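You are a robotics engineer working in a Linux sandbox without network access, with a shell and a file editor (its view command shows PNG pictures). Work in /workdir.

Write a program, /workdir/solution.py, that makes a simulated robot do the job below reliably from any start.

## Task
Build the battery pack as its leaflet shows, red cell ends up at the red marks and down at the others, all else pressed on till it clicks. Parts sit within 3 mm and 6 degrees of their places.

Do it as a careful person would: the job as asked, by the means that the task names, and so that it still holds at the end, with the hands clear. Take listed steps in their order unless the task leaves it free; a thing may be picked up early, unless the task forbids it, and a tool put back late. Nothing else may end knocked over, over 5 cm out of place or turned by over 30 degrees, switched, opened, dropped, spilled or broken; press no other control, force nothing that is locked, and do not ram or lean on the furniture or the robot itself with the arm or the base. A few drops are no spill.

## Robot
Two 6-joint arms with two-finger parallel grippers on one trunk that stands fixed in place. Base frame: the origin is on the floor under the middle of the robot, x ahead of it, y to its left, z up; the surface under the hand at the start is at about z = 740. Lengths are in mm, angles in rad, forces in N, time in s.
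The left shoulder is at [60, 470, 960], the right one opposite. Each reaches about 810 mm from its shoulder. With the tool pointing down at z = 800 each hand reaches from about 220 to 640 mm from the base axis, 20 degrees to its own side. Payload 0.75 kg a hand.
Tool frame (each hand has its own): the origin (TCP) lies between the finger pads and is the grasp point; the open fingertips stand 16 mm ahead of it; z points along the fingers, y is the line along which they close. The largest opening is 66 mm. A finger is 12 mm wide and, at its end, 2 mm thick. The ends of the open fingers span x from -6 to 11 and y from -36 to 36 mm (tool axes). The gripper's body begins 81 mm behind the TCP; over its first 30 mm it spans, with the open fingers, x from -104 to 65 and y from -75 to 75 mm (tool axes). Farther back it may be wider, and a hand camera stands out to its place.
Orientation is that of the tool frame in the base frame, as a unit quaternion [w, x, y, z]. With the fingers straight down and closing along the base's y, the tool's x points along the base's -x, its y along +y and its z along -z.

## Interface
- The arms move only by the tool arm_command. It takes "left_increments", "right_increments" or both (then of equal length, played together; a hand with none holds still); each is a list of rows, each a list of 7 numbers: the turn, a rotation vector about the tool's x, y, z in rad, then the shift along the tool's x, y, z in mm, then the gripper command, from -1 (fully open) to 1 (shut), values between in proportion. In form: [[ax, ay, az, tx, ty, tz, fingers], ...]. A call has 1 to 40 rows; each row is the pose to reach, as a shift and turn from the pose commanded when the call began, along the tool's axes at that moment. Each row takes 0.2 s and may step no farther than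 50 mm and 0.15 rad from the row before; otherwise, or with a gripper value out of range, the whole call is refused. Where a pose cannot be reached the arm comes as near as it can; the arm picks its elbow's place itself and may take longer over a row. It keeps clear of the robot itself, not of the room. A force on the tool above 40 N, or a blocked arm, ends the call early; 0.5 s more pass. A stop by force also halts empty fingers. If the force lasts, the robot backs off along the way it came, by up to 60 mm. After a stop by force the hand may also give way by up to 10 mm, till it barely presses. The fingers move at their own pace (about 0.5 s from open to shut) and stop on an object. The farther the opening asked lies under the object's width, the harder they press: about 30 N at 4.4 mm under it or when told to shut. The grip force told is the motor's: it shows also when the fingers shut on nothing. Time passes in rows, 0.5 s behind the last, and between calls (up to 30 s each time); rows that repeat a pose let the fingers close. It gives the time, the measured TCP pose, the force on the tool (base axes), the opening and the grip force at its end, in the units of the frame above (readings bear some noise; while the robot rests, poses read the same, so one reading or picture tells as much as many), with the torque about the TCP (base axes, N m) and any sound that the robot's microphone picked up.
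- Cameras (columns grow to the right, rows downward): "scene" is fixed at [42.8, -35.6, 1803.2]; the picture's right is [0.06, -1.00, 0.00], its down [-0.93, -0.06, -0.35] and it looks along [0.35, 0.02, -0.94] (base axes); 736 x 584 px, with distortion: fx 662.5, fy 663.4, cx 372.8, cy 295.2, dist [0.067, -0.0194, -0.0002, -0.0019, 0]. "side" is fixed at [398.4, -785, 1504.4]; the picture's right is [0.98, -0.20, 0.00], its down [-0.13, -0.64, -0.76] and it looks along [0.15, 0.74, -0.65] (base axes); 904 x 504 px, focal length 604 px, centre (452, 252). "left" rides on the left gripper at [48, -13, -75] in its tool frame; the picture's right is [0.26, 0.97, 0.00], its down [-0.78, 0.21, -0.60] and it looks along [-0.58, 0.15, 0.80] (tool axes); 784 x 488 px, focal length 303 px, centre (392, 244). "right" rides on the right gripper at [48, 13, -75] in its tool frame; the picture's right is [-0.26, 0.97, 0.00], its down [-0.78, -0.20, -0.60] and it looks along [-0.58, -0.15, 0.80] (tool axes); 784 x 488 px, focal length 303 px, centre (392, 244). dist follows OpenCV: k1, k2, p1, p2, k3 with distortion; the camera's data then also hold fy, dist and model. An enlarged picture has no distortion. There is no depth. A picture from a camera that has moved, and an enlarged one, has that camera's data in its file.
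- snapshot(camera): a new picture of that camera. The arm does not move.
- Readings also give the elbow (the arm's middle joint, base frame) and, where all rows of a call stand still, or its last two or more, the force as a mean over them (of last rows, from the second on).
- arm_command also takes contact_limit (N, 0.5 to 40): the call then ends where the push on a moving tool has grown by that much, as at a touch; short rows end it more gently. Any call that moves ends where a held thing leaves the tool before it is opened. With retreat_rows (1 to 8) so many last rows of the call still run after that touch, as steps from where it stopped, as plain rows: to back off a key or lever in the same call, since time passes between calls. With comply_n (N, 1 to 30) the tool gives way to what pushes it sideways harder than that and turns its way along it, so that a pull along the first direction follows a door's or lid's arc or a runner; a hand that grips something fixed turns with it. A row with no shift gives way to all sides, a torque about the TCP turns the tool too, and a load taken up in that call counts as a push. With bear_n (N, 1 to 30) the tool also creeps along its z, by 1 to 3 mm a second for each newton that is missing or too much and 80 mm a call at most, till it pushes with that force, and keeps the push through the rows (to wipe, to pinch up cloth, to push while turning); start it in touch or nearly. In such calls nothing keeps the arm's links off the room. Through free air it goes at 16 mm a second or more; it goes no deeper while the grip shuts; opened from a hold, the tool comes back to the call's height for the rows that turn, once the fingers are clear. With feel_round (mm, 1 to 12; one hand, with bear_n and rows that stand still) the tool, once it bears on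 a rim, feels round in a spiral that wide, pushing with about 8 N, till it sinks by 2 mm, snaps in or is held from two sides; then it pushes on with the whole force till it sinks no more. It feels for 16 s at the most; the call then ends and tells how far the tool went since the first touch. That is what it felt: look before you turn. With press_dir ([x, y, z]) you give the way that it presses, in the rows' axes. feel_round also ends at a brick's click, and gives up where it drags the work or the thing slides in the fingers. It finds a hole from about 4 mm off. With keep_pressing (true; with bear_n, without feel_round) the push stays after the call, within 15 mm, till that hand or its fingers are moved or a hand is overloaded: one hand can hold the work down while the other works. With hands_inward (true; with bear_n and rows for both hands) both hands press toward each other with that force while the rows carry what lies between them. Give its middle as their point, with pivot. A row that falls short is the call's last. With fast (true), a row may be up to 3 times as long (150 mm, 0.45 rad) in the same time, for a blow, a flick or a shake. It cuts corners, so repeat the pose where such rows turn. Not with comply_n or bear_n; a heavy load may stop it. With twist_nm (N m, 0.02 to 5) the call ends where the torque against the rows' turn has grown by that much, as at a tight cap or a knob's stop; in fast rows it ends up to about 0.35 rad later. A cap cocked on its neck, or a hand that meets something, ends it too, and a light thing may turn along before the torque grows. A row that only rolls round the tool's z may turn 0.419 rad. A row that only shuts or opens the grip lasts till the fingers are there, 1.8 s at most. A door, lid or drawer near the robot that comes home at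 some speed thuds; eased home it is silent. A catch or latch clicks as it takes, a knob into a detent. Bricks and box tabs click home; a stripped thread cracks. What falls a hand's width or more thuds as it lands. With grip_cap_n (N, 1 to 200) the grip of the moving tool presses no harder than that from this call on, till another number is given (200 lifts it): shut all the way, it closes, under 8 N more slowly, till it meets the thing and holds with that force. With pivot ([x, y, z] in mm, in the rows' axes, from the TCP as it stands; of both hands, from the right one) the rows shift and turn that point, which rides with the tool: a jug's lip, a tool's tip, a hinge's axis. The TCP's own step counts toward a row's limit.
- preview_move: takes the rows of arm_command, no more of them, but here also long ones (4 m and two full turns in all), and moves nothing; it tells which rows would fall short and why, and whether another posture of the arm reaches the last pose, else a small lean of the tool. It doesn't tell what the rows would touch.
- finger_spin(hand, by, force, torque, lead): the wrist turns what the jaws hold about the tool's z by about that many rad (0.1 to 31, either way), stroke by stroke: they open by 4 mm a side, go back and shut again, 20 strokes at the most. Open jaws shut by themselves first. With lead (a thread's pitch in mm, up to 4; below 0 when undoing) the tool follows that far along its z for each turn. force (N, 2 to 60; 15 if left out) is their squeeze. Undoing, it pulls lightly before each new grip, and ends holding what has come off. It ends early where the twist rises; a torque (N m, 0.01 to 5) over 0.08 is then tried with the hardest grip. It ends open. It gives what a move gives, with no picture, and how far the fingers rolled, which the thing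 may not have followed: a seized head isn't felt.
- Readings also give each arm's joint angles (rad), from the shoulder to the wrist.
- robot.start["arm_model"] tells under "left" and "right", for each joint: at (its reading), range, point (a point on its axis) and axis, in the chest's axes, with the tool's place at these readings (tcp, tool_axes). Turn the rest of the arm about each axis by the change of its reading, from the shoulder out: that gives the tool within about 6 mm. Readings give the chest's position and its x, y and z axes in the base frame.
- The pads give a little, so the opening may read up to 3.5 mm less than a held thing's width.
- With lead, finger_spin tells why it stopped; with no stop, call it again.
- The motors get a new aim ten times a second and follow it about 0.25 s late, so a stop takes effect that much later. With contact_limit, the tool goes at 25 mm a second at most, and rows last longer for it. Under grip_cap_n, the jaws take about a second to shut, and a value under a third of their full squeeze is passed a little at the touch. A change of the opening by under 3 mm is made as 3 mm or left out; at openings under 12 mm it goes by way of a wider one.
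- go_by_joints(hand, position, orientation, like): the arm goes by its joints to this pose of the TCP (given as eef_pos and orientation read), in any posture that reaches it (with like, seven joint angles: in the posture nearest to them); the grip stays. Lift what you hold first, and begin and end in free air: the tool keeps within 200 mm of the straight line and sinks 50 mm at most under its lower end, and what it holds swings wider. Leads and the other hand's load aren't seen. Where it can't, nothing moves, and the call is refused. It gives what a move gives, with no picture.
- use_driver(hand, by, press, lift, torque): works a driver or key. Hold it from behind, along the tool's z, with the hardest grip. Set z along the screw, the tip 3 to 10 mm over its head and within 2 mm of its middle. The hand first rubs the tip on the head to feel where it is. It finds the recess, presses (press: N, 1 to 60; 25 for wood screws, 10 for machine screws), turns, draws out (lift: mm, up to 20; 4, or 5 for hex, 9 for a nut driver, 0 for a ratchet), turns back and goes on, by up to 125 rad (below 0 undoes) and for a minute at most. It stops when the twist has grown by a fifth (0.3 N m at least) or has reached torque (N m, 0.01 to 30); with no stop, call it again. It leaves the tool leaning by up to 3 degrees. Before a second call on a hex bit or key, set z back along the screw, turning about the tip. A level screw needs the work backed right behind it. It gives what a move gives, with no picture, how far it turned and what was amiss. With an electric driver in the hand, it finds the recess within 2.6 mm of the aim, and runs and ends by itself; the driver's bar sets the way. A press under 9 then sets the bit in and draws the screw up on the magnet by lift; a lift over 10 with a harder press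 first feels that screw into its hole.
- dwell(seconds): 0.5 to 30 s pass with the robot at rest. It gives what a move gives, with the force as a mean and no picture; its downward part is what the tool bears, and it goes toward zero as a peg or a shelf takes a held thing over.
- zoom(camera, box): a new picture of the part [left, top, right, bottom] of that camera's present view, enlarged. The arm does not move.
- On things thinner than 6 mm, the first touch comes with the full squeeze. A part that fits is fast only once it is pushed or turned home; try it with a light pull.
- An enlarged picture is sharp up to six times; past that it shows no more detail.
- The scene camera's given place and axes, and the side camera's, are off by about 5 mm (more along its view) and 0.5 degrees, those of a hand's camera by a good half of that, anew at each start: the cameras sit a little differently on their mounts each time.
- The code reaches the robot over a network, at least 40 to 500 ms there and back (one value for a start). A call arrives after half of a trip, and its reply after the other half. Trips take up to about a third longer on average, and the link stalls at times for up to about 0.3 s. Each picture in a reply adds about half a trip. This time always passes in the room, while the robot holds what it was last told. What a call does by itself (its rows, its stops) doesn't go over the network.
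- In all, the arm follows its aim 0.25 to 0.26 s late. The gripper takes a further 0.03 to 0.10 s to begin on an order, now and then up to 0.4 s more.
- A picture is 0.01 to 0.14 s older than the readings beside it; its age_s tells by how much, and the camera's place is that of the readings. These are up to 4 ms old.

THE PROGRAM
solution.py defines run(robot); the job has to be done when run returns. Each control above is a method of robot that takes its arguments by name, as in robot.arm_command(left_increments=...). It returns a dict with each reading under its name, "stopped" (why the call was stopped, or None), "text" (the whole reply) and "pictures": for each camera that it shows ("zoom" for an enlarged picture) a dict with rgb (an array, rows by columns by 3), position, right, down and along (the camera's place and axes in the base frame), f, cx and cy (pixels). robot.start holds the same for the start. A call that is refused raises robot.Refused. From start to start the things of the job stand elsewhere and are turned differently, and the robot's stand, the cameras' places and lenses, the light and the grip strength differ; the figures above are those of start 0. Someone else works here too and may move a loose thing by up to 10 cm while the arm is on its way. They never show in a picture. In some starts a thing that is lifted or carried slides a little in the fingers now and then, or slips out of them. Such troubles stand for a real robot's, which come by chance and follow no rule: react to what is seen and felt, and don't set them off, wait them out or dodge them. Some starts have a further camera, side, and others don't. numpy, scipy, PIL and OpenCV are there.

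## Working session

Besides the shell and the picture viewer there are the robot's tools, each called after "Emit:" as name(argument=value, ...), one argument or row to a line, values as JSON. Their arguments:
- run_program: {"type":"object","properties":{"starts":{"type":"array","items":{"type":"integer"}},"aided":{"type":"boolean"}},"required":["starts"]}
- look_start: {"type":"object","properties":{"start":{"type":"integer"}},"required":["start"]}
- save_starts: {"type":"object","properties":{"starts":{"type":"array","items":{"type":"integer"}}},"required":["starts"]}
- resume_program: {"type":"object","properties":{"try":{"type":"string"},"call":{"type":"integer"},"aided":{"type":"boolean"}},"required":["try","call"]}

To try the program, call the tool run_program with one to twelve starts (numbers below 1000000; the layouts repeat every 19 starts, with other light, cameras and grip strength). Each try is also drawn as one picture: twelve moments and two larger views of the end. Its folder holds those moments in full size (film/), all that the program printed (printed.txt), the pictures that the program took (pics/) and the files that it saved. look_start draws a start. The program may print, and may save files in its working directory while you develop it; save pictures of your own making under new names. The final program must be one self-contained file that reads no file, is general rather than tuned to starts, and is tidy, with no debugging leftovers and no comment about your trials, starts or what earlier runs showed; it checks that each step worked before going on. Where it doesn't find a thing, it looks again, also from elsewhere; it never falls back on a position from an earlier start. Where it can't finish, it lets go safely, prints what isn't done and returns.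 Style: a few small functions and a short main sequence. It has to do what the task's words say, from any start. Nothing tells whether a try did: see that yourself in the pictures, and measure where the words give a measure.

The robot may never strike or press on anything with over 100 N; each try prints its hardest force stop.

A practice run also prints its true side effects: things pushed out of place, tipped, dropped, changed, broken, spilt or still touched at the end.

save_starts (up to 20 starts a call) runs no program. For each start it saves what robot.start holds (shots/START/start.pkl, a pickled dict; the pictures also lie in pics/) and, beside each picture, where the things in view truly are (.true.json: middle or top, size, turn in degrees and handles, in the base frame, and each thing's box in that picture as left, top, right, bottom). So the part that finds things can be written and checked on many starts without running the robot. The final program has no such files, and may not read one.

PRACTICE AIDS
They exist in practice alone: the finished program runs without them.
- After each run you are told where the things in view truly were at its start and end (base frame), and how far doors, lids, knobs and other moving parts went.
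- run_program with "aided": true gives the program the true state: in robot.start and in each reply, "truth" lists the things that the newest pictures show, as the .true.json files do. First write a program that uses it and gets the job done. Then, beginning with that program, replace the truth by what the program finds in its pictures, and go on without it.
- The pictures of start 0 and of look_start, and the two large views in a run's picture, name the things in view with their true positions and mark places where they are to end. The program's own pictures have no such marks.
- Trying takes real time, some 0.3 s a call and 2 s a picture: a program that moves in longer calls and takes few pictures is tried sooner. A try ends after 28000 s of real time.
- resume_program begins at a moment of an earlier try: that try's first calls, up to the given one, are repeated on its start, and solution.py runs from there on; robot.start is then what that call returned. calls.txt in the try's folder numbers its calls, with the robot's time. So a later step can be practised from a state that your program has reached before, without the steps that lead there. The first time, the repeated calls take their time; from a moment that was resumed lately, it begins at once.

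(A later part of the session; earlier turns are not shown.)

```bash
cd /workdir && cat src/c_parts.py src/d_scene.py
```

```text
# ---------------------------------------------------------------- the parts

TABLE, MAT = 740, 751
TIP = np.array([3.6, 0, 16])  # middle of the fingertips' edge, in the tool frame
UPRIGHT, ON_HEAD = np.eye(4), pose(X * np.pi)
ON_X, ON_Y = pose(Y * np.pi / 2), pose(X * np.pi / 2)


class Kind:
    """A kind of part: its shape, how it can lie, the turns that leave it alike, and how it can be held.

    A pinch is a point between two faces, their normal and their distance.
    Gates are the heights over its seat where its way narrows, leeway how far off it may meet them,
    drop how high over the seat it may be let go, and stand how high the tray holds it. Crown is where a finger may
    push on it, from the middle of its top.
    """

    def __init__(self, name, shape, colour, rests, turns=1, pinches=(), gates=(), leeway=1, drop=0, stand=0, crown=(0, 0, 0)):
        self.name, self.shape, self.colour, self.rests = name, shape, colour, rests
        self.gates, self.leeway, self.drop, self.stand, self.crown = gates, leeway, drop, stand, crown
        self.stable = [rest for rest in rests if abs(rest[2, 2]) < .5 or turns != 2]
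        self.corners = shape.corners()
        self.middle = (self.corners.min(0) + self.corners.max(0)) / 2
        self.size = np.ptp(self.corners, axis=0)
        self.turns = np.array([pose(Z * 2 * np.pi * k / turns) for k in range(turns)])
        grips = []
        for (point, axis, width), pitch, side, depth in itertools.product(
                pinches, np.arange(0, 360, 7.5) * DEG, (1, -1), (5, 2.5, 0, -2)):
            ahead = pose(axis * pitch)[:3, :3] @ np.roll(axis, 1)
            R = np.c_[np.cross(side * axis, ahead), side * axis, ahead]
            grips.append((pose(R, point + depth * ahead - R @ TIP), width, depth))
        self.grips, self.widths, self.depths = (np.array([grip[i] for grip in grips]) for i in range(3))
        self.merits = self.depths / 10

    def held_by(self, grips, widths, merits):
        """The same kind with other grips."""
        kind = copy.copy(self)
        kind.grips, kind.widths, kind.merits = np.array(grips), np.array(widths), np.array(merits)
        return kind

    def askew(self, T):
        """The same kind with all grips that catch a part lying at T, also those that meet it off square."""
        top, sets = apply(T, self.corners)[:, 2].max(), []
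        pivots = np.array([pose(at=TIP - depth * Z) for depth in self.depths])
        for a, b in itertools.product(np.arange(-30, 31, 10) * DEG, repeat=2):
            grips, off = self.grips @ pivots @ pose((a, 0, b)) @ inv(pivots), np.hypot(a, b)
            up = T[2] @ grips
            upper_tip = up @ np.r_[TIP, 1] + abs(up[:, 1]) * self.widths / 2
            keep = (up[:, 2] < -.2) & (abs(up[:, 1]) < .4) & (upper_tip < top - 2) & (off < 37 * DEG)
            sets.append((grips[keep], self.widths[keep] + 2 * round(6 * off), self.merits[keep] - 2.5 * off))
        return self.held_by(*map(np.concatenate, zip(*sets)))

    def squared(self, grip):
        """A grip as it is once the fingers have shut: square on the faces, with the part midway between them."""
        axes = (self.turns[:, None] @ self.grips)[..., :3, 1].reshape(-1, 3)
        axis, tip = axes[(axes @ grip[:3, 1]).argmax()], apply(grip, TIP)
        return pose(np.cross(grip[:3, 1], axis), tip + axis * ((self.middle - tip) @ axis)) @ pose(at=-tip) @ grip

    def nearest_turn(self, T, like):
        """Of the poses that look the same as T, the one nearest to another."""
        poses = T @ self.turns
        return poses[(poses[:, :3, :3] * like[:3, :3]).sum((1, 2)).argmax()]

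    def lying(self, turn, x, y, ground):
        """The pose with this turn that has its middle over (x, y) and rests on the ground."""
        middle = apply(turn, self.middle)
        return shift(x - middle[0], y - middle[1], ground - apply(turn, self.corners)[:, 2].min()) @ turn


def plug(name, colour, body, pins, prints=NOTHING):
    """A small block with pins under it."""
    (w, d, h), lead = np.ptp(body.corners(), axis=0).round(1), -pins.corners()[:, 2].min()
    pinches = [(Z * h / 2, X, w), (Z * h / 2, Y, d), (Z * (h - lead) / 2, Z, h + lead)]
    return Kind(name, body.dyed(colour) + pins + prints, colour, (ON_X, ON_Y, UPRIGHT, ON_HEAD), 2, pinches, [lead], .6)


def blades(apart, width):
    blade = solid(rect(.5, .55 * width, -8), rect(1.2, width, -6), rect(1.2, width, 0))
    return row(blade, (apart / 2,), (-apart / 2,))


def socket(x, colour, apart, width):
    mouths = row(mark(rect(3.65, width + 2.3, 12.1)), (apart / 2,), (-apart / 2,))
    return (box(21.1, 21.1, 1.6, 12.1).dyed(colour) + mouths).at(shift(x))


POSTS = (-57, 10), (57, -4)
HOLES = [(21 * i, y) for i in range(-2, 3) for y in (-10.5, 10.5)]
HOLDER = Kind("holder", box(130, 54, 0, 44.7, 3).dyed("black") + row(mark(circle(20.2, 44.7)), *HOLES)
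              + row(mark(rect(8.85, 5.2, 44.9)), *[(21 * i, -23.2) for i in range(-2, 3)])
              + mark(rect(88.5, 23, 27.2)).at(shift(z=21.8) @ ON_Y)
              + row(rod((7.75, 44.7), (7.75, 70)) + rod((3.75, 70), (3.75, 74.8), (1.5, 76.2), n=12), *POSTS),
              "black", [UPRIGHT], 1, [(Z * 34, Y, 54)])
CELL = Kind("cell", rod((16.8, -32.5), (18.4, -31.7), (18.4, 22.6)).dyed("green") + mark(circle(13.2, 32.5)).at(ON_HEAD)
            + rod((18.5, 22.6), (18.5, 31.8), (16.9, 32.6)).dyed("red") + mark(circle(7.4, 32.7, 12)),
            "green", [UPRIGHT, ON_HEAD, ON_Y], 24, [(Z * z, X, 18.4) for z in (-22, 0, 22)], [40], drop=22)
BOARD = Kind("board", box(122.2, 43.8, 0, 1.6) + row(mark(circle(4.9, 1.6, 12)), *POSTS)
             + socket(-34, "yellow", 8.9, 5.2) + socket(0, "black", 12, 8) + socket(34, "white", 8, 4.2),
             "yellow", [UPRIGHT], 1, [(Z * 10.5, Y, 21)], [6.2], .8, stand=10)
FUSE = plug("fuse", "yellow", box(19, 10.2, 0, 13, 1), blades(8.9, 5.2))
BLOCK = plug("terminal block", "black", box(26, 30, 0, 21, 1), blades(12, 8), row(mark(rect(2, 22.4, 21)), (-8,), (0,), (8,)))
GAUGE = plug("gauge", "white", box(16, 24, 0, 20, 1), blades(8, 4.2),
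             row(mark(rect(7.2, 3.2, 20)), *[(0, y) for y in (-7.5, -2.5, 2.5, 7.5)]))
BUTTON = plug("button", "black", box(14, 22, 0, 10, 1.25, False),
              solid(rect(3.8, 9.8, -7), rect(6, 12, -5.9), rect(6, 12, 0)).dyed("black"))
LID = Kind("lid", box(130, 54.2, 0, 56.4).dyed("yellow") + row(box(79.2, 4.7, 56.4, 60.2), (0, 22.4), (0, -22.4))
           + mark(rect(29, 33, 56.4)) + row(mark(rect(18.4, 27.4, 56.4)), (34,)) + row(mark(rect(6.4, 13.4, 56.4)), (54,), (-54,))
           + row(mark(rect(60.4, 2.9, 27.2)).at(ON_Y), *[(0, 0, z) for z in (11.5, 16.5, 21.5)]),
           "yellow", [UPRIGHT], 1, [(Z * 46, Y, 54)], [30, 5.5], .8, crown=(-26, 0, -3.8))
# ---------------------------------------------------------------- the table, as the scene camera shows it

# log red/green, log blue/green and log brightness, each against the mat's, and their spreads
COLOURS = dict(mat=(0, 0, -.1, .09, .08, .3), wood=(.38, -.4, 0, .07, .09, .25), white=(.22, -.15, .48, .06, .07, .2),
               black=(.22, -.12, -.65, .06, .07, .45), yellow=(.38, -.88, .05, .12, .2, .4),
               green=(-.45, -.4, -.4, .25, .15, .35), red=(1.2, -.15, -.3, .35, .15, .35))
GRID = np.stack(np.meshgrid(np.arange(170., 800, 2), np.arange(-520., 520, 2), indexing="ij"), -1)
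TRUNK = np.float32(np.where(abs(GRID[..., 1]) < 370, 852 * (GRID[..., 0] < 180), 900 * (GRID[..., 0] < 190)))
RAIL, FIXTURE = 22, 20  # how high the tray's end rails and its rings and stands are, over the mat


def cell_of(points):
    """Where points lie in the grid of the height maps."""
    return ((np.asarray(points)[..., :2] - GRID[0, 0]) / 2 + .5).astype(int).clip(0, np.array(GRID.shape[:2]) - 1)


def heights_at(heights, points):
    at = cell_of(points)
    return heights[at[..., 0], at[..., 1]]


def with_shape(heights, shape):
    """A height map with a shape put on it."""
    heights = heights.copy()
    for corners, _, _ in shape.solids:
        layer = cv2.fillConvexPoly(np.zeros_like(heights), cv2.convexHull(cell_of(corners)[:, ::-1].astype(np.int32)),
                                   float(corners[:, 2].max()))
        np.maximum(heights, layer, out=heights)
    return heights


def grown(image, radius):
    return cv2.dilate(image, cv2.getStructuringElement(cv2.MORPH_ELLIPSE, (2 * radius + 1,) * 2))


def opened(mask, size):
    return cv2.morphologyEx(mask.astype(np.uint8), cv2.MORPH_OPEN, np.ones((size, size)))


def hull_of(mask, least):
    """The convex hull round all patches of a mask that have so many pixels."""
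    _, labels, stats, _ = cv2.connectedComponentsWithStats(mask)
    points = cv2.findNonZero(mask * (stats[labels, cv2.CC_STAT_AREA] >= least))
    return np.zeros_like(mask) if points is None else cv2.fillConvexPoly(np.zeros_like(mask), cv2.convexHull(points), 1)


def panorama(robot):
    """The work area in one picture, put together from enlarged ones."""
    whole = View(robot.snapshot(camera="scene")["pictures"]["scene"])
    uv = whole.project(list(itertools.product((220, 730), (-450, 450), (TABLE, TABLE + 80))))
    low, high, tile = uv.min(0).clip(0), uv.max(0).clip(None, whole.size), whole.size // 4
    counts = np.ceil((high - low - 6) / (tile - 6)).astype(int)
    corners = itertools.product(*(np.linspace(a, b, n).astype(int) for a, b, n in zip(low, high - tile, counts)))
    return stitch([robot.zoom(camera="scene", box=np.r_[corner, corner + tile].tolist())["pictures"]["zoom"]
                   for corner in corners])


def stitch(tiles):
    f = tiles[0]["f"]
    spans = np.array([(np.outer((0, 1), tile["rgb"].shape[1::-1]) - (tile["cx"], tile["cy"])) * f / tile["f"] for tile in tiles])
    low = spans.min((0, 1))
    width, height = (spans.max((0, 1)) - low).astype(int)
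    rgb = np.full((height, width, 3), 110, np.uint8)
    for tile, span in zip(tiles, spans):
        k = f / tile["f"]
        cv2.warpAffine(tile["rgb"], np.c_[k * np.eye(2), span[0] - low + (k - 1) / 2], (width, height), rgb,
                       cv2.INTER_LINEAR, cv2.BORDER_TRANSPARENT)
    return dict(tiles[0], rgb=rgb, cx=-low[0], cy=-low[1])


def colour_odds(rgb, mat):
    """For each colour, how likely each pixel has it."""
    tone = np.log((cv2.blur(rgb, (3, 3)) + np.float32(10)) / (np.float32(mat) + 10))
    traits = tone[..., 0] - tone[..., 1], tone[..., 2] - tone[..., 1], tone.mean(2).clip(-1)
    odds = {name: (1 + sum(((t - c[i]) / c[i + 3]) ** 2 for i, t in enumerate(traits)) / 6) ** -4 for name, c in COLOURS.items()}
    total = sum(odds.values()) + .005
    return {name: o / total for name, o in odds.items()}


def level(T):
    """The nearest pose that stands on the mat."""
    return pose(Z * twist(T)[2], (*T[:2, 3], MAT))


def shapes(things):
    return sum((thing.shape() for thing in things), NOTHING)


class Thing:
    """A part and its pose. It is perched when it was last seen loose on the pack."""

    def __init__(self, kind, T):
        self.kind, self.T, self.perched = kind, T, False

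    def shape(self):
        return self.kind.shape.at(self.T)

    def middle(self):
        return apply(self.T, self.kind.middle)


class Survey:
    """One look over the table: the ground, the fixtures on it, and a search for parts."""

    def __init__(self, picture, correction):
        self.view = View(picture, correction @ camera_pose(picture))
        plan = self.plan(self.view.rgb, MAT).astype(float)
        self.mat_colour = np.median(plan[(plan[..., 2] > 1.15 * plan[..., 0]) & (plan[..., 1] > 1.1 * plan[..., 0])], 0)
        odds = colour_odds(self.plan(self.view.rgb, MAT), self.mat_colour)
        _, labels, stats, _ = cv2.connectedComponentsWithStats(opened(odds["mat"] > .6, 3))
        middle, size, angle = cv2.minAreaRect(GRID[labels == 1 + stats[1:, cv2.CC_STAT_AREA].argmax()].astype(np.float32))
        tray = pose(Z * (angle + 90 * (size[0] < size[1])) * DEG, (*middle, 0))
        self.ground = with_shape(np.full(GRID.shape[:2], TABLE, np.float32), box(max(size), min(size) + 4, 0, MAT).at(tray))
        rails = row(box(14, min(size) + 8, 0, MAT + RAIL), (max(size) / 2 + 6,), (-max(size) / 2 - 6,))
        wood = opened(colour_odds(self.plan(self.view.rgb, MAT + FIXTURE / 2), self.mat_colour)["wood"] > .5, 2)
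        wood = cv2.morphologyEx(wood, cv2.MORPH_CLOSE, np.ones((7, 7))) * (-grown(-self.ground, 10) == MAT)
        leaflet = hull_of(opened(odds["white"] > .5, 2) * (self.ground == TABLE) * (GRID[..., 0] > middle[0]), 400)
        self.fixed = with_shape(np.maximum(self.ground + FIXTURE * wood + 4 * np.cumsum(leaflet, 0, np.float32), TRUNK), rails.at(tray))
        dark = (odds["black"] + odds["mat"] > .4) & (self.ground == TABLE)
        self.table = (leaflet + opened(dark, 20) == 0) & (abs(GRID[..., 0] - 480) < 240) & (abs(GRID[..., 1] - middle[1]) < max(size) / 2 + 110)
        self.odds = colour_odds(self.view.rgb, self.mat_colour)

    def plan(self, image, height):
        """The picture laid onto the grid at some height."""
        points = np.dstack([GRID, np.full(GRID.shape[:2], height)])
        return cv2.remap(cv2.blur(image, (3, 3)), self.view.project(points).astype(np.float32), None, cv2.INTER_LINEAR)

    def blobs(self, kind, taken, count):
        """The likeliest places of patches with the kind's colour and size."""
        patch = np.vstack([corners for corners, _, colour in kind.shape.solids if colour == kind.colour])
        size = np.sort(np.ptp(patch, axis=0))
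        height = MAT + size[1] / 2
        odds = -grown(-grown(self.plan(self.odds[kind.colour] * ~taken, height) * self.table, 1), 1)
        inner, outer = (cv2.blur(odds, (int(n) // 2 | 1,) * 2) for n in (.8 * size[1], 1.5 * size[2] + 10))
        score = inner - outer
        tops = np.argwhere((score >= grown(score, int(size[1] / 3))) & (score > .1))
        tops = tops[np.argsort(-score[tuple(tops.T)])[:count]]
        return [np.r_[GRID[i, j], height] for i, j in tops], patch.mean(0)

    def colour_match(self, thing, taken):
        """How well the picture has the thing's colours inside its outline, and not around it."""
        view, shape = self.view.around(thing.middle(), norm(thing.kind.size)), thing.shape()
        u, v = (self.view.centre - view.centre).round().astype(int)
        window = np.s_[v:v + view.size[1], u:u + view.size[0]]
        canvas, free = view.paint(shape), ~taken[window]
        shares = [self.odds[colour][window][(canvas == i) & free] for i, (_, _, colour) in enumerate(shape.solids) if colour]
        sizes = np.sqrt([share.size for share in shares]) + 1e-6
        inside = sum(share.sum() / size for share, size in zip(shares, sizes)) / sizes.sum()
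        inside *= min(2.5 * free[canvas >= 0].sum() / ((canvas >= 0).sum() + 1), 1)
        rim = (grown(np.uint8(canvas >= 0), 7) > grown(np.uint8(canvas >= 0), 2)) & free
        return inside - self.odds[thing.kind.colour][window][rim].sum() / (rim.sum() + 1)

    def examine(self, kind, point, anchor, taken):
        """The best score and pose for a part whose anchor shows at this point."""
        view, results = self.view.around(point, norm(kind.size) + 15), []
        for rest in kind.rests:
            guesses = []
            for turn in yaws(kind, rest):
                T = kind.lying(turn, *point[:2], heights_at(self.ground, point) + kind.stand)
                at = apply(T, anchor)
                guesses.append(pose(at=view.cast(view.project(point), at[2]) - at) @ T)
            for T, quality in match_resting(view, kind.shape, guesses, 5 + kind.size.max() / 3, 1):
                results.append((quality + self.colour_match(Thing(kind, T), taken), T))
        return max(results, key=lambda result: result[0])

    def find(self, kind, count, others):
        """Up to count parts of a kind that are not among the other things, the clearest first."""
        found, known = [], {}
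        while len(found) < count:
            self.view.screen = shapes(others + found)
            taken = grown(self.view.paint(self.view.screen), 3) >= 0
            points, anchor = self.blobs(kind, taken, 8)
            score, T = 0, None
            for point in map(tuple, points):
                if point not in known:
                    known[point] = self.examine(kind, np.array(point), anchor, taken)
                score, T = max((score, T), known[point], key=lambda result: result[0])
                if score > 1.2:
                    break
            if score < .7:
                break
            found.append(Thing(kind, T))
            known = {point: result for point, result in known.items() if norm(point - found[-1].middle()) > 60}
        return found


def yaws(kind, rest, step=0):
    """The turns about the vertical that a part lying this way may have, so many degrees apart."""
    alike = len(kind.turns) if abs(rest[2, 2]) > .9 else 1
    return [pose(Z * a) @ rest for a in np.arange(0, 2 * np.pi / alike, (step or (15 if kind.size.max() < 100 else 5)) * DEG)]


def match_resting(view, shape, guesses, radius, give):
    """Fit the best few guesses for a resting shape; give is how unsure its height and tilt are."""
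    info = spread(np.array([give, give, 10]), np.array([5, 5, give]))
    return [refine([view], shape, T, T, info)[:2] for T in sweep([view], shape, guesses, radius, 3)]
```

```bash
cd /workdir && cat src/e_arm.py src/f_plan.py
```

```text
# ---------------------------------------------------------------- the arms

UPPER, FORE, WRIST = np.array([60., 0, 300]), 300, 199.7
LOW = np.array([-3.05, -1.81, .04, -3.05, -1.83, -3.05])
HIGH = np.array([3.05, 1.22, 3.1, 3.05, 2.19, 3.05])
FLANGE = ON_X[:3, :3]
STIFFNESS = np.array([100, 280, 250, 62, 100, 12])  # of the joints, N m per rad
SAG = .011  # how far the shoulder hangs under its aim, at most, on the way down
PATIENCE = 7  # how far the aim sinks without the tool before that counts as held up
FIRM = 34  # the hardest push, in N
WEIGHTS = np.array([30, 30, 30, 1, 1, 1])  # of turns against shifts


def about(axis, angles):
    return Rotation.from_rotvec(np.multiply.outer(angles, axis).reshape(-1, 3)).as_matrix().reshape(np.shape(angles) + (3, 3))


def hand_pose(at, heading, lean, roll=0):
    """A tool that leans from straight down toward a heading; with no roll the camera is on its lower side."""
    return pose(about(Z, heading) @ about(Y, np.pi - lean) @ about(Z, roll), at)


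def facing(point, heading, lean, roll, distance):
    """A tool that points at a point from some way off; its camera then sees the point clear of the fingers."""
    return hand_pose(point, heading, lean, roll) @ shift(z=-distance)


def aimed(T, point):
    """A tool pose turned about the wrist till it points at a point."""
    wrist = apply(T, -WRIST * Z)
    return pose(np.cross(T[:3, 2], unit(point - wrist)), wrist) @ pose(at=-wrist) @ T


def fingers(width):
    def ring(z, x0, x1, y0, y1):
        return rect(x1 - x0, y1 - y0, z) + [(x0 + x1) / 2, (y0 + y1 + width) / 2, 0]
    middle = ring(-25, -18, 21, 3.8, 17.5)
    finger = solid(middle, ring(16, -1.4, 8.65, 0, 1.5)) + solid(ring(-76, -20, 20, 5, 26), ring(-48, -27, 27, 5, 27), middle)
    return finger + finger.at(np.diag([1, -1, 1, 1]))


def lattice(*spans):
    return np.array(list(itertools.product(*(np.linspace(a, b, 2 + int((b - a) / (8 if b == 75 else 20))) for a, b in spans))))


HOUSING = [((-20, 19), (-75, 75), (-99, -76)), ((-115, -38), (-22, 22), (-140, -97)),
           ((35, 65), (-26, 26), (-93, -70)), ((-38, 38), (-35, 35), (-220, -110))]
GRIPPER = sum((box(x1 - x0, y1 - y0, *z).at(shift((x0 + x1) / 2)) for (x0, x1), (y0, y1), z in HOUSING), NOTHING)
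BODY = np.vstack([lattice(*spans) for spans in HOUSING])
HAND = np.vstack([BODY, fingers(66).corners()])
NARROW = 14  # the opening of a hand that looks


class Link:
    """The robot's latest readings, and how many clicks it has heard."""

    def __init__(self, robot):
        self.robot, self.reply, self.clicks = robot, robot.start, 0

    def call(self, control, **arguments):
        """Use a control that gives readings. Tells whether it fell short."""
        self.reply = getattr(self.robot, control)(**arguments)
        self.clicks += "snap" in self.reply.get("heard", "")
        return bool(self.reply["stopped"]) or "out of reach" in self.reply["text"]


class Arm:
    """One arm. Poses are true ones: the readings are corrected by what calibration found."""

    def __init__(self, link, hand):
        self.link, self.robot, self.hand, self.side = link, link.robot, hand, 1 if hand == "left" else -1
        self.shoulder = np.array([60, 470 * self.side, 960])
        self.errors = np.zeros(12)  # of the joints' zeros, then of the camera's mount
        self.opening, self.load, self.halted = 66, NOTHING, False
        self.aim, self.lens = self.reading(), link.reply["pictures"][hand]
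        self.mount = inv(self.aim) @ camera_pose(self.lens)
        self.home = hand_pose((290, 540 * self.side, 1000), 0, 0)

    def forward(self, q):
        q, s = np.moveaxis(q, -1, 0), -self.side
        upper = about(Z, s * q[0]) @ about(Y, q[1])
        fore = upper @ about(Y, q[2] - np.pi / 2)
        T = np.zeros(q.shape[1:] + (4, 4)) + np.eye(4)
        T[..., :3, :3] = fore @ about(X, s * q[3]) @ about(Y, q[4]) @ about(X, s * q[5]) @ FLANGE
        T[..., :3, 3] = self.shoulder + upper @ UPPER + FORE * fore[..., 0] + WRIST * T[..., :3, 2]
        return T

    def inverse(self, T):
        """Joint angles for tool poses, and by how many millimetres the arm could reach farther."""
        wrist, s, upper = T[..., :3, 3] - WRIST * T[..., :3, 2] - self.shoulder, -self.side, norm(UPPER)
        far = norm(wrist, axis=-1)
        waist, rise = np.arctan2(wrist[..., 1], wrist[..., 0]), np.arcsin(wrist[..., 2] / far)
        up, down = (np.arccos(((a * a + far * far - b * b) / (2 * a * far)).clip(-1, 1)) for a, b in ((upper, FORE), (FORE, upper)))
        lift = np.arctan2(UPPER[2], UPPER[0]) - rise - up
        M = about(Y, rise - down) @ about(Z, -waist) @ T[..., :3, :3] @ FLANGE.T
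        q = [s * waist, lift, down - rise - lift + np.pi / 2, s * np.arctan2(M[..., 1, 0], -M[..., 2, 0]),
             np.arccos(M[..., 0, 0].clip(-1, 1)), s * np.arctan2(M[..., 0, 1], M[..., 0, 2])]
        return np.stack(q, -1), upper + FORE - far

    def ease(self, T):
        """How far tool poses are from the arm's limits: 0 is just usable, 1 is comfortable."""
        q, spare = self.inverse(T)
        q = q - self.errors[:6]
        limits = np.minimum(q - LOW, HIGH - q).min(-1)
        return np.min([(spare - 6) / 35, (limits - .08) / .25, (q[..., 4] - .2) / .4], 0).clip(None, 1)

    def read(self, name):
        return self.link.reply[f"{self.hand}_{name}"]

    def reading(self):
        return pose(Rotation.from_quat(np.roll(self.read("orientation"), -1)).as_matrix(), self.read("eef_pos"))

    def joints(self):
        return np.delete(self.read("joint angles"), 2)

    def width(self):
        return self.read("width")

    def corrected(self, reading, q):
        return reading @ inv(self.forward(q)) @ self.forward(q + self.errors[:6])

    def tool(self):
        return self.corrected(self.reading(), self.joints())

    def camera(self, picture, q):
        return self.corrected(camera_pose(picture) @ inv(self.mount), q) @ self.mount @ untwist(self.errors[6:])

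    def look(self, point, radius):
        """An enlarged view of what is within some millimetres of a point."""
        whole = View(self.lens, self.tool() @ self.mount @ untwist(self.errors[6:]))
        half = (whole.size / whole.size[1] * max(radius * whole.scale(point) * 1.15, 41)).clip(None, whole.size / 2)
        middle = whole.project(point).clip(half, whole.size - half)
        frame = np.r_[middle - half, middle + half].astype(int).tolist()
        picture = self.robot.zoom(camera=self.hand, box=frame)["pictures"]["zoom"]
        view = View(picture, self.camera(picture, self.joints()), fingers(self.width()).at(self.tool()))
        view.picture, view.fingers, view.gripper = picture, view.screen, GRIPPER.at(self.tool())
        return view

    def heading(self, point):
        return np.arctan2(*(point - self.shoulder)[1::-1])

    def swing(self, q, tries=3):
        """Go by the joints, in halves where the robot refuses the whole way."""
        T = self.forward(q)
        try:
            self.halted = self.link.call(
                "go_by_joints", hand=self.hand, position=T[:3, 3].tolist(), like=np.insert(q, 2, 0).tolist(),
                orientation=np.roll(Rotation.from_matrix(T[:3, :3]).as_quat(), 1).tolist())
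        except self.robot.Refused:
            if not tries:
                raise Setback("the way is refused")
            self.swing((self.joints() + q) / 2, tries - 1)
            self.swing(q, tries - 1)
        self.aim = self.reading() if self.halted else T

    def settle(self):
        """Wait till the arm has stopped swaying."""
        for _ in range(4):
            before = self.read("eef_pos")
            self.link.call("dwell", seconds=.5)
            if norm(np.subtract(self.read("eef_pos"), before)) < 1.5:
                break

    def travel(self, T, heights):
        """Go to a pose in free air, by way of a higher one where the height map asks for it."""
        start, end = self.joints() + self.errors[:6], self.inverse(T)[0]
        if norm(twist(inv(self.aim) @ self.forward(end - self.errors[:6]))) < 1e-3:
            return
        points, heights = np.vstack([BODY, (fingers(self.opening) + self.load).corners()]), grown(heights, 8)
        for lift in (0, .1, .2, .3, .45):
            via = (start + end) / 2 - np.eye(6)[1] * lift
            room = clearance(self.forward(np.vstack([np.linspace(start, via, 12), np.linspace(via, end, 12)])), points, heights)
            if room.min() > min(25, room[0] - 3, room[-1] - 3):
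                break
        for q in [via, end] if lift else [end]:
            self.swing(q - self.errors[:6])
            if self.halted:
                raise Setback(f"the {self.hand} arm was stopped on its way")
        self.settle()

    def glide(self, aim, step=30, hold=0):
        """Command a straight move of at most step millimetres a row, with the fingers at the set opening."""
        move = twist(inv(self.aim) @ aim)
        count = min(int(max(norm(move[:3]) / .12, norm(move[3:]) / step)) + 1, 40 - hold)
        rows = [[*(move * min(k / count, 1)).tolist(), 1 - self.opening / 33] for k in range(1, count + hold + 1)]
        self.halted = self.link.call("arm_command", **{self.hand + "_increments": rows})
        self.aim = self.reading() if self.halted else aim

    def move(self, T):
        """Go straight to a pose, without making up for friction."""
        self.glide(self.forward(self.inverse(T)[0] - self.errors[:6]))

    def set_fingers(self, opening):
        self.opening = min(opening, 66)
        self.glide(self.aim, hold=2)

    def miss(self, T, point):
        return between(self.tool(), T, point)

    def levers(self, point):
        """How each joint turns the tool and shifts a point that rides with it."""
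        poses = self.forward(self.joints() + self.errors[:6] + 1e-4 * np.eye(7)[:, :6])
        return np.array([between(poses[6], T, point) for T in poses[:6]]).T / 1e-4

    def bend(self, step):
        self.glide(self.forward(self.inverse(self.aim)[0] + step), 10)

    def sink(self, miss, point, drop, rough):
        """One step down. Shoulder and elbow never turn back, as friction would hold them; fine steps steer by the wrist alone."""
        levers = self.levers(point)
        step = np.linalg.solve(levers, np.r_[np.zeros(5), -drop])
        slack = self.joints()[1] - self.inverse(self.aim)[0][1] - SAG
        if rough:
            least = np.minimum(step, 0) - [1, 0, 0, 1, 1, 1]
            step = lsq_linear(levers * WEIGHTS[:, None], np.r_[miss[:5], -drop] * WEIGHTS, (least, np.inf), "bvls").x
        elif norm(miss[3:5]) > .5:
            step += steering(levers, .7 * miss[3:5])
        elif slack < .003:
            return self.glide(raised(self.aim, -drop), 10)
        step[1] += max(slack, 0)
        self.bend(step)

    def lower(self, T, point=TIP, stop=0, gate=0, tolerance=.8):
        """Come down to some height over a pose, passing the gate's height only when well over the place.

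        Gives the height left, which is more than asked where something holds the tool up.
        """
        waits = lost = 0
        for _ in range(50):
            miss = self.miss(T, point)
            left, side = -miss[5], norm(miss[3:5])
            held_up = lost > PATIENCE and self.read("ft_force")[2] > 5.5
            if left < stop + (2 if stop > gate else .6) or held_up or self.halted:
                break
            ahead = left - gate if left > gate - 2 else 2 * left
            drop = min(max(ahead / 3, 2), left - stop + lost / 2, 20)
            if left < gate + .3 or lost > 4 and left < gate + 4:
                miss[:5] = 0
            elif left < gate + 4.5 and side > tolerance and waits < 8:
                drop, waits = 0, waits + 1
            self.sink(miss, point, drop, left > gate + (5 if norm(miss[:3]) > 1.5 * DEG else 18))
            sunk = left + self.miss(T, point)[5]
            lost = max(lost + drop - sunk, 0) / (1 + (sunk > 1))
        return -self.miss(T, point)[5]

    def press(self, T, point, pace):
        """Push straight down toward a pose, harder by pace newtons a step, till something clicks; then ease off.

        The soft arm is braced so that its force is upright while it is held up, and its way while it sinks.
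        """
        lag, clicks = self.inverse(self.aim)[0] - self.joints(), self.link.clicks
        before, steered = self.miss(T, point), np.zeros(2)
        for _ in range(int(45 / pace)):
            miss, levers = self.miss(T, point), self.levers(point)
            if self.link.clicks > clicks or self.halted or self.read("ft_force")[2] > FIRM - pace or miss[5] > 4:
                break
            push = -pace * levers[5] / 1000 / STIFFNESS
            slide = np.linalg.solve(levers, np.eye(6)[5] * (levers[5] @ push))
            sinking = np.clip((miss[5] - before[5]) / pace, 0, 1)
            steer = (steered + .5 * miss[3:5] * (norm(miss[3:5]) > .4)).clip(-3, 3) - steered
            self.bend(push + sinking * (slide - push) + steering(levers, steer))
            before, steered = miss, steered + steer
        self.glide(self.forward(self.joints() + lag), 20)

    def rise(self, height):
        """Go straight up: the shoulder's friction is taken up first, so that the tool does not stray."""
        self.glide(self.forward(self.joints() - [0, .035, .008, 0, 0, 0]), 12)
        self.glide(raised(self.aim, height), 12)


def steering(levers, sideways):
    """The turns of the wrist's joints that shift a point sideways."""
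    return np.r_[0, 0, 0, np.linalg.lstsq(levers[:5, 3:] * WEIGHTS[:5, None], np.r_[0, 0, 0, sideways], rcond=None)[0]]


def between(now, T, point):
    """The turn, and the shift of a point that rides along, from one pose to another."""
    return np.r_[twist(T @ inv(now))[:3], apply(T, point) - apply(now, point)]


class Setback(Exception):
    """A step did not work out."""


def clearance(tools, points, heights):
    """For each tool pose, how high the lowest of its points is over a height map."""
    to_grid = np.diag([.5, .5, 1, 1]) @ shift(*-GRID[0, 0])
    rows, points = np.float32(to_grid @ tools), np.float32(np.c_[points, np.ones(len(points))].T)
    lowest = [np.zeros(0)]
    for k in range(0, len(rows), 256):
        i, j, z = (rows[k:k + 256, axis] @ points for axis in range(3))
        lowest.append((z - cv2.remap(heights, j, i, cv2.INTER_NEAREST, borderMode=cv2.BORDER_REPLICATE)).min(1))
    return np.concatenate(lowest)


def calibration_poses(arm, point, heights, count=8):
    """Poses that look at a point with the wrist turned in many ways."""
    poses = np.array([facing(point, arm.heading(point) + a * DEG, lean * DEG, roll * DEG, distance) for a, lean, roll, distance
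                      in itertools.product((-50, -25, 0, 25, 50), (20, 35, 50, 65), range(0, 360, 45), (130, 170, 220))])
    poses = poses[(arm.ease(poses) > .2) & (clearance(poses, HAND, grown(heights, 25)) > 25)]
    joints = arm.inverse(poses)[0] * [1, 1, 1, 1, 2, 1]
    chosen = [joints[:, 5].argmin()]
    while len(chosen) < count:
        chosen.append(norm(joints[:, None] - joints[chosen], axis=2).min(1).argmax())
    return poses[sorted(chosen, key=lambda i: joints[i, 5])]


class Shot:
    """Where one picture shows the holder, as seen from the camera."""

    def __init__(self, arm, holder):
        self.arm, self.view, self.q = arm, arm.look(holder.middle(), 75), arm.joints()
        turned = [holder.T @ pose(Z * a * DEG) for a in range(-8, 9, 2)]
        self.measure(sweep([self.view], HOLDER.shape, turned, 50, 5, self.view.T[:3, :2].T), (4, 3, 2, 1.5, 1, .6, .4))

    def measure(self, guesses, reaches):
        loose = spread(6, 20)
        T, self.quality, info = best_fit(refine([self.view], HOLDER.shape, G, G, loose, reaches) for G in guesses)
        self.seen = inv(self.view.T) @ T
        self.weight = np.linalg.cholesky(inv(inv(info + loose) + inv(spread(.12, .12)))).T

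    def miss(self, T):
        return twist(inv(self.arm.camera(self.view.picture, self.q) @ self.seen) @ T)

    def look_again(self, T):
        self.view.T = self.arm.camera(self.view.picture, self.q)
        self.measure([T, self.view.T @ self.seen], (1.5, 1, .6, .4))


def calibrate(arms, holder, heights):
    """Find each arm's joint and camera errors, and the holder's true pose, from many views of the holder."""
    shots = []
    for arm in arms:
        for T in calibration_poses(arm, holder.middle(), heights):
            arm.travel(T, heights)
            shots.append(Shot(arm, holder))
        arm.travel(arm.home, heights)
    first, x = level(holder.T), np.zeros(27)
    sigma = np.r_[np.tile(np.r_[np.array([.6, .6, .6, 2, 2, 2.5, .3, .3, .3]) * DEG, 2.5, 2.5, 5], 2), 2 * DEG, 15, 15]

    def residuals(x):
        arms[0].errors, arms[1].errors, (yaw, dx, dy) = np.split(x * sigma, [12, 24])
        holder.T = first @ pose(Z * yaw, (dx, dy, 0))
        return np.concatenate([shot.weight @ shot.miss(holder.T) for shot in shots if shot.quality > .5] + [x])

    for loss in ("linear", "soft_l1", "soft_l1"):
        x = least_squares(residuals, x, loss=loss, f_scale=2, max_nfev=50).x
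        residuals(x)
        for shot in shots:
            shot.look_again(holder.T)
    for arm in arms:
        if sum(shot.arm is arm and shot.quality > .5 and norm(shot.miss(holder.T)[3:]) < 2 for shot in shots) < 6:
            arms[0].errors = arms[1].errors = np.zeros(12)
            raise Setback(f"the {arm.hand} camera's views of the holder disagree")
# ---------------------------------------------------------------- choosing grips

PLAY = 4  # how far each open finger stands off the part
NEVER = -np.inf


def raised(T, height):
    T = np.array(T)
    T[..., 2, 3] += height
    return T


@functools.cache
def finger_points(width):
    shut, wide = fingers(width), fingers(min(width + 2 * PLAY, 66))
    points = np.vstack([shut.edges[::2, :3], wide.edges[::2, :3]])
    return np.vstack([points[points[:, 2] > 8], points[points[:, 2] <= 8][::3], wide.corners()])


def overhead(tools, kind, grips, ceiling):
    """The tool poses, raised till hand and part are clear of everything on the table."""
    parts = tools @ inv(grips)
    lowest = np.minimum((BODY @ tools[..., 2, :3, None])[..., 0].min(-1) + tools[..., 2, 3],
                        (kind.corners @ parts[..., 2, :3, None])[..., 0].min(-1) + parts[..., 2, 3])
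    return raised(tools, (ceiling - lowest).clip(20))


class Options:
    """Poses of a part at one end of a move, with a score for each arm, pose and grip.

    Gaps tell how far over a pose the fingers have to stay.
    """

    def __init__(self, kind, poses, scores, gaps):
        self.kind, self.poses, self.scores, self.gaps = kind, poses, scores, gaps

    def best(self):
        """The best score for each arm and grip."""
        return self.scores.max(1)

    def joined(self, other, count):
        """For each of so many places, the best score of a move between it and the other end."""
        return (self.scores + other.best()[:, None]).max((0, 2)).reshape(count, -1).max(1)


class Room:
    """What is in the way of a hand, as height maps with narrow and wide margins, and the tool poses that failed."""

    def __init__(self, arms, heights, failed=()):
        self.arms, self.heights, self.failed = arms, heights, failed
        self.ceiling = heights[abs(GRID[..., 0] - 415) < 215].max() + 22
        self.narrow, self.fair, self.wide = (grown(heights, r) for r in (1, 3, 8))

    def rate(self, kind, places, wanted=True, slack=0):
        """The options for holding a part at any of these places."""
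        poses = (np.reshape(places, (-1, 1, 4, 4)) @ kind.turns).reshape(-1, 4, 4)
        tools = poses[:, None] @ kind.grips
        scores, gaps = np.full((len(self.arms),) + tools.shape[:2], NEVER), np.zeros(tools.shape[:2])
        usable = wanted & (tools[..., 2, 2] < -.2) & (abs(tools[..., 2, 1]) < (.14 if kind is CELL else .6))
        for width in np.unique(kind.widths):
            index = np.argwhere(usable & (kind.widths == width))
            T = tools[tuple(index.T)]
            above = overhead(T, kind, kind.grips[index[:, 1]], self.ceiling)
            ease = np.array([np.minimum(arm.ease(T), arm.ease(above) + .15)
                             - 9 * (abs(arm.inverse(T)[0] - arm.inverse(above)[0]).max(-1) > 1.2) for arm in self.arms])
            keep = ease.max(0) > 0
            index, T, ease, points = index[keep], T[keep], ease[:, keep], finger_points(width)
            gap = (1 - np.minimum(clearance(T, points, self.narrow), clearance(T, BODY, self.fair) - 4)).clip(0)
            keep = gap <= slack
            index, T, ease, gap = index[keep], raised(T[keep], gap[keep]), ease[:, keep], gap[keep]
            score = (1.5 * np.sqrt(ease.clip(0)) - gap / 15 - .5 * T[:, 2, 2] - 3 * T[:, 2, 1] ** 2 + kind.merits[index[:, 1]]
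                     + clearance(T, points, self.fair).clip(-6, 3) / 8 + clearance(T, BODY, self.wide).clip(-10, 25) / 35)
            for F in self.failed:
                alike = (((T[:, :3, :3] * F[:3, :3]).sum((1, 2)) - 1) / 2).clip(0) ** 8
                score -= 1.5 * alike * (norm(T[:, :3, 3] - F[:3, 3], axis=1) < 30)
            scores[(slice(None), *index.T)] = np.where(ease > 0, score, NEVER)
            gaps[tuple(index.T)] = gap
        return Options(kind, poses, scores, gaps)

    def ways_to_take(self, thing):
        """The options for taking a part up somehow, kept to the best few hundred grips."""
        for kind in (thing.kind, thing.kind.askew(thing.T)):
            scores = self.rate(kind, thing.T).best().max(0)
            if scores.max() > 2.2:
                break
        best = np.argsort(-scores)[:300]
        return self.rate(kind.held_by(kind.grips[best], kind.widths[best], kind.merits[best]), thing.T)

    def free_places(self, kind, barred):
        """For each way that a part may lie, the roomiest places on the mat: to the right, in the middle and to the left."""
        distance = 2 * cv2.distanceTransform(np.uint8((self.heights == MAT) & ~barred), cv2.DIST_L2, 5)
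        spots, places = GRID[::6, ::6][distance[::6, ::6] > 10], []
        low, high = kind.corners.min(0), kind.corners.max(0)
        for turn in (turn for rest in kind.stable for turn in yaws(kind, rest, 30)):
            poses = np.array([kind.lying(turn, 0, 0, MAT)] * len(spots))
            poses[:, :2, 3] += spots
            room = clearance(np.diag([1, 1, 0, 1]) @ poses, lattice(*zip(low, high)), -distance)
            for y in (-200, -30, 140):
                fit = (room > 10) & (abs(spots[:, 1] - y) < 90)
                if fit.any():
                    places.append(poses[fit][(room.clip(0, 45) - abs(spots[:, 0] - 410) / 8)[fit].argmax()])
        return places


class Plan:
    """An arm and its grip for one move, and the part's pose at both ends as that grip takes it."""

    def __init__(self, arms, thing, here, there, final=True):
        total = here.best() + there.best()
        a, g = np.unravel_index(total.argmax(), total.shape)
        i, j = here.scores[a, :, g].argmax(), there.scores[a, :, g].argmax()
        self.thing, self.final, self.score, self.arm = thing, final, total[a, g], arms[a]
        self.grip, self.width = here.kind.grips[g], here.kind.widths[g]
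        self.start, self.end, self.gap = here.poses[i], there.poses[j], there.gaps[j, g]

    def tool(self):
        """The tool's pose at the end."""
        return self.end @ self.grip

    def nose(self):
        """The part's leading point, in the tool frame."""
        return apply(inv(self.tool()), [*self.end[:2, 3], apply(self.end, self.thing.kind.corners)[:, 2].min()])

    def height(self):
        """How high the part now is over its end."""
        return -self.arm.miss(self.tool(), self.nose())[5]


def relay(thing, room, barred, there=None):
    """A move that lays a part down on a free place, where it can be taken up in a way that suits the options there."""
    here, places = room.ways_to_take(thing), np.array(room.free_places(thing.kind, barred) or [thing.T])
    inward, onward = (room.rate(end.kind, places, end.best().max(0) > NEVER).joined(end, len(places))
                      for end in (here, there or here))
    onward = onward.clip(0)
    best = (inward + onward + 2 * np.minimum(inward, onward)).argmax()
    plan = Plan(room.arms, thing, here, room.rate(here.kind, places[best]), False)
    plan.score = min(inward[best], onward[best]) - 2
    return plan
```

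```bash
cd /workdir && cat src/g_job.py
```

```text
# ---------------------------------------------------------------- what is where

STEPS = ([(CELL, shift(x, y, 36.5)) for x, y in HOLES if x % 42 == 0]
         + [(CELL, shift(x, y, 36.5) @ ON_HEAD) for x, y in HOLES if x % 42]
         + [(BOARD, shift(z=70)), (FUSE, shift(-34, 0, 82.1)), (BLOCK, shift(0, 0, 82.1)), (GAUGE, shift(34, 0, 82.1)),
            (LID, shift(z=44.3)), (BUTTON, shift(-54, 0, 100.7)), (BUTTON, shift(54, 0, 100.7))])
BASES = {CELL: HOLDER, BOARD: HOLDER, FUSE: BOARD, BLOCK: BOARD, GAUGE: BOARD, LID: HOLDER, BUTTON: LID}
HIGH_GROUND = np.maximum(TRUNK, MAT + 85)


class Bench:
    """The arms, the holder with what is built onto it, and the loose parts."""

    def __init__(self, robot):
        self.robot, self.link = robot, Link(robot)
        self.arms = [Arm(self.link, "left"), Arm(self.link, "right")]
        self.survey, self.stands, self.built, self.loose, self.failed = None, NOTHING, [], [], []

    def things(self, *without):
        return [thing for thing in [self.holder] + self.built + self.loose if thing not in without]

    def heights(self, *without):
        return with_shape(self.survey.fixed, shapes(self.things(*without))) if self.survey else HIGH_GROUND

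    def room(self, *without):
        return Room(self.arms, self.heights(*without), self.failed)

    def other(self, arm):
        return self.arms[arm is self.arms[0]]

    def base(self, kind):
        return next(thing for thing in self.things() if thing.kind is BASES[kind])

    def pack(self):
        """The holder with all that is built onto it, in the holder's frame."""
        return shapes([self.holder] + self.built).at(inv(self.holder.T))

    def move_pack(self, move):
        for thing in [self.holder] + self.built:
            thing.T = move @ thing.T

    def level_pack(self):
        self.move_pack(level(self.holder.T) @ inv(self.holder.T))

    def park(self, *arms):
        for arm in arms:
            arm.travel(arm.home, self.heights())
            if arm.opening != NARROW:
                arm.set_fingers(NARROW)

    def get_ready(self):
        """Find the holder, and calibrate the arms and the scene camera on it."""
        self.park(*self.arms)
        survey = Survey(panorama(self.robot), np.eye(4))
        found = survey.find(HOLDER, 1, [])
        if not found:
            raise Setback("the holder is not in sight")
        self.holder, seen = found[0], level(found[0].T)
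        calibrate(self.arms, self.holder, np.maximum(survey.fixed, HIGH_GROUND))
        self.correction, self.site = self.holder.T @ inv(seen), self.holder.T
        self.take_stock()
        self.stands = sum((box(90, 56, -BOARD.stand, 0).at(thing.T) for thing in self.loose if thing.kind is BOARD), NOTHING)
        self.survey.fixed = with_shape(self.survey.fixed, self.stands)

    def take_stock(self):
        """Look over the table for the pack and for all parts that are not yet in it."""
        self.survey = Survey(panorama(self.robot), self.correction)
        self.survey.fixed = with_shape(self.survey.fixed, self.stands)
        self.loose = [thing for thing in self.loose if thing.perched]
        self.level_pack()
        pack, T = self.pack(), self.holder.T
        view = self.survey.view.around(self.holder.middle(), 200)
        turned = [T @ pose(Z * a * DEG) for a in range(-45, 46, 5)]
        here, there = (best_fit(match_resting(view, pack, guesses, radius, 1)) for guesses, radius in (([T], 5), (turned, 120)))
        if there[1] > here[1] + .1:
            self.move_pack(level(there[0]) @ inv(self.holder.T))
        for kind in (LID, BOARD, CELL, BLOCK, FUSE, GAUGE, BUTTON):
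            missing = sum(step[0] is kind for step in STEPS) - sum(thing.kind is kind for thing in self.things())
            self.loose += self.survey.find(kind, missing, self.things())

    # ---- choosing moves

    def barred(self, *things):
        """Where nothing is to be laid down: round the holder's own place, behind it, and near these things."""
        along, across, _ = np.moveaxis(apply(inv(self.site), np.dstack([GRID, GRID[..., 0] * 0])), -1, 0)
        barred = (abs(along) < 105) & (across > -50)
        for thing in things:
            barred |= norm(GRID - thing.middle()[:2], axis=2) < 150
        return barred

    def plan(self, things, goal):
        """The best move that brings one of these parts to the goal, or nearer to it."""
        kind = things[0].kind
        there = self.room(*things[:kind is HOLDER]).rate(kind, goal, slack=kind.drop)
        plans = [Plan(self.arms, thing, self.room(thing).rate(kind, thing.T, there.best().max(0) > NEVER), there)
                 for thing in things]
        for thing in things:
            if max(plan.score for plan in plans) < 3:
                plans.append(relay(thing, self.room(thing), self.barred(), there))
        return max(plans, key=lambda plan: plan.score)

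    def blockers(self, thing):
        """The things that have to go before a part can be taken."""
        def ease(*without):
            return self.room(thing, *without).ways_to_take(thing).scores.max()
        near = [other for other in [self.holder] * (not self.built) + self.loose
                if other is not thing and norm(other.middle() - thing.middle()) < 220]
        enough = min(ease(*near) - .4, 1.2)
        for other in list(near):
            if ease(*(t for t in near if t is not other)) >= enough:
                near.remove(other)
        return near

    def cut_off(self):
        """The parts that the grown pack would bar the way to."""
        later = Room(self.arms, with_shape(self.survey.fixed, box(130, 54, 0, 108).at(self.site)))
        bare = Room(self.arms, self.survey.fixed)
        return [thing for thing in self.loose if norm(thing.middle() - self.site[:3, 3]) < 200
                and later.ways_to_take(thing).scores.max() < min(1.2, bare.ways_to_take(thing).scores.max() - .4)]

    def lookouts(self, arm, tool, thing, place):
        """Two poses from which the other hand sees a part over its place, and keeps clear of the hand that works there.

        The first adds most to what that hand sees itself, the second to what the first sees.
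        """
        watcher, spot, lift = self.other(arm), place[:3, 3] + 25 * Z, thing.kind.gates[0] + 4
        poses = np.array([facing(spot, watcher.heading(spot) + watcher.side * a * DEG, lean * DEG, 0, far + norm(thing.kind.size) / 3)
                          for a, lean, far in itertools.product(range(30, -61, -15), (35, 48), (138, 178, 228))])
        busy = cKDTree(np.vstack([apply(raised(tool, height), HAND) for height in (0, 40, 80)]))
        apart = np.array([busy.query(apply(T, HAND))[0].min() for T in poses])
        good = (watcher.ease(poses) > 0) & (clearance(poses, HAND, grown(self.heights(), 8)) > 15)
        poses = poses[good & (apart >= min(45, apart[good].max(initial=0)))]
        if not len(poses):
            raise Setback("there is no place to watch from")
        points = apply(raised(place, lift), thing.kind.shape.edges[::9, :3])
        points = points[points[:, 2] < points[:, 2].min() + 22]
        screen = (GRIPPER + fingers(arm.width())).at(raised(tool, lift)) + shapes(self.built)
        eyes = (poses @ watcher.mount)[:, :3, 3]
        merits = np.array([2 * np.mean(~hidden(points, eye, screen.solids)) for eye in eyes]) - norm(eyes - spot, axis=1) / 200
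        first = (merits + norm(np.cross(unit(eyes - spot), unit((tool @ arm.mount)[:3, 3] - spot)), axis=1)).argmax()
        second = (merits + 1.5 * norm(np.cross(unit(eyes - spot), unit(eyes[first] - spot)), axis=1)).argmax()
        return [poses[first], poses[second]]

    # ---- looking from near by

    def locate(self, thing, view):
        """Find a resting part in a hand camera's view."""
        kind, middle, thing.perched = thing.kind, thing.middle(), False
        view.screen += shapes(self.things(thing))
        ground = heights_at(self.survey.ground, middle)
        fits = [best_fit(match_resting(view, kind.shape, [thing.T], 12, 3))]
        for rest in kind.rests * (len(kind.turns) == 2):
            fits += match_resting(view, kind.shape, [kind.lying(turn, *middle[:2], ground) for turn in yaws(kind, rest)], 15, 3)
        if kind.stand:
            fits += match_resting(view, kind.shape, [kind.lying(level(thing.T), *middle[:2], ground)], 15, 3)
        T, quality = best_fit(fits, .04)
        if quality < .45:
            raise Setback(f"the {kind.name} is not where it was")
        thing.T = kind.nearest_turn(T, thing.T)
        return quality

    def screen(self, views, things):
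        """Tell the views of both hands what may hide things from them. The first view is the working hand's."""
        views[0].screen = views[0].fingers + shapes(things)
        for view in views[1:]:
            view.screen = views[0].screen + views[0].gripper + view.fingers

    def find_pack(self, views):
        """Correct the pack's place by views of it."""
        self.screen(views, self.loose)
        pack, T = self.pack(), self.holder.T
        guesses = [T] + sweep(views, pack, [level(T) @ pose(Z * a * DEG) for a in range(-6, 7, 2)], 15, 2)
        found, quality, _ = best_fit((refine(views, pack, G, level(G), ON_THE_MAT) for G in guesses), .08)
        if quality < .3:
            raise Setback("the holder is not where it was")
        self.move_pack(found @ inv(T))

    def find_part(self, views, thing, play):
        """Fit a part that is thought to be at its pose, but may have moved within some play."""
        self.screen(views, self.things(thing))
        shape, T, (guesses, axes, info) = thing.kind.shape, thing.T, play
        guesses = [T] + sweep(views, shape, guesses, 10, 3, axes)
        thing.T, quality, _ = best_fit((refine(views, shape, G, T, info) for G in guesses), .02)
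        return quality

    def sight(self, views, thing, play):
        """Find a part and the pack under it in views from both hands. Gives the share of the part's edges found."""
        base, prior = self.base(thing.kind), thing.T
        self.find_pack(views)
        self.find_part([views[0], views[-1]], thing, play)
        self.screen(views, self.things(thing, base))
        pair = [Thing(base.kind, base.T), thing]
        upright = level(self.holder.T) @ inv(self.holder.T) @ base.T
        share = line_up(views, pair, [(upright, ON_THE_MAT), (prior, play[2])])
        self.move_pack(pair[0].T @ inv(base.T))
        return share


ON_THE_MAT = spread(np.array([.4, .4, 3]), np.array([4, 4, 1]))


def in_fingers(tool, T):
    """The play of a part held at T: the poses it may have turned to, the ways it may slide, and how sure its pose is."""
    tip = apply(tool, TIP)
    turned = [pose(tool[:3, 1] * a * DEG, tip) @ pose(at=-tip) @ T for a in range(-36, 37, 3)]
    return turned, tool[:3, [0, 2]].T, spread(np.array([3, 12, 3]), np.array([6, 1.5, 6]), tool[:3, :3])


def in_seat(T):
    """The play of a part that was let go at T: it may lean or stand proud."""
    leaning = [T @ pose(axis * a * DEG) for axis in (X, Y) for a in (0, -12, -6, 6, 12)]
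    return leaning, (T[:3, 1], Z), spread(6, np.array([3, 3, 6]))
```

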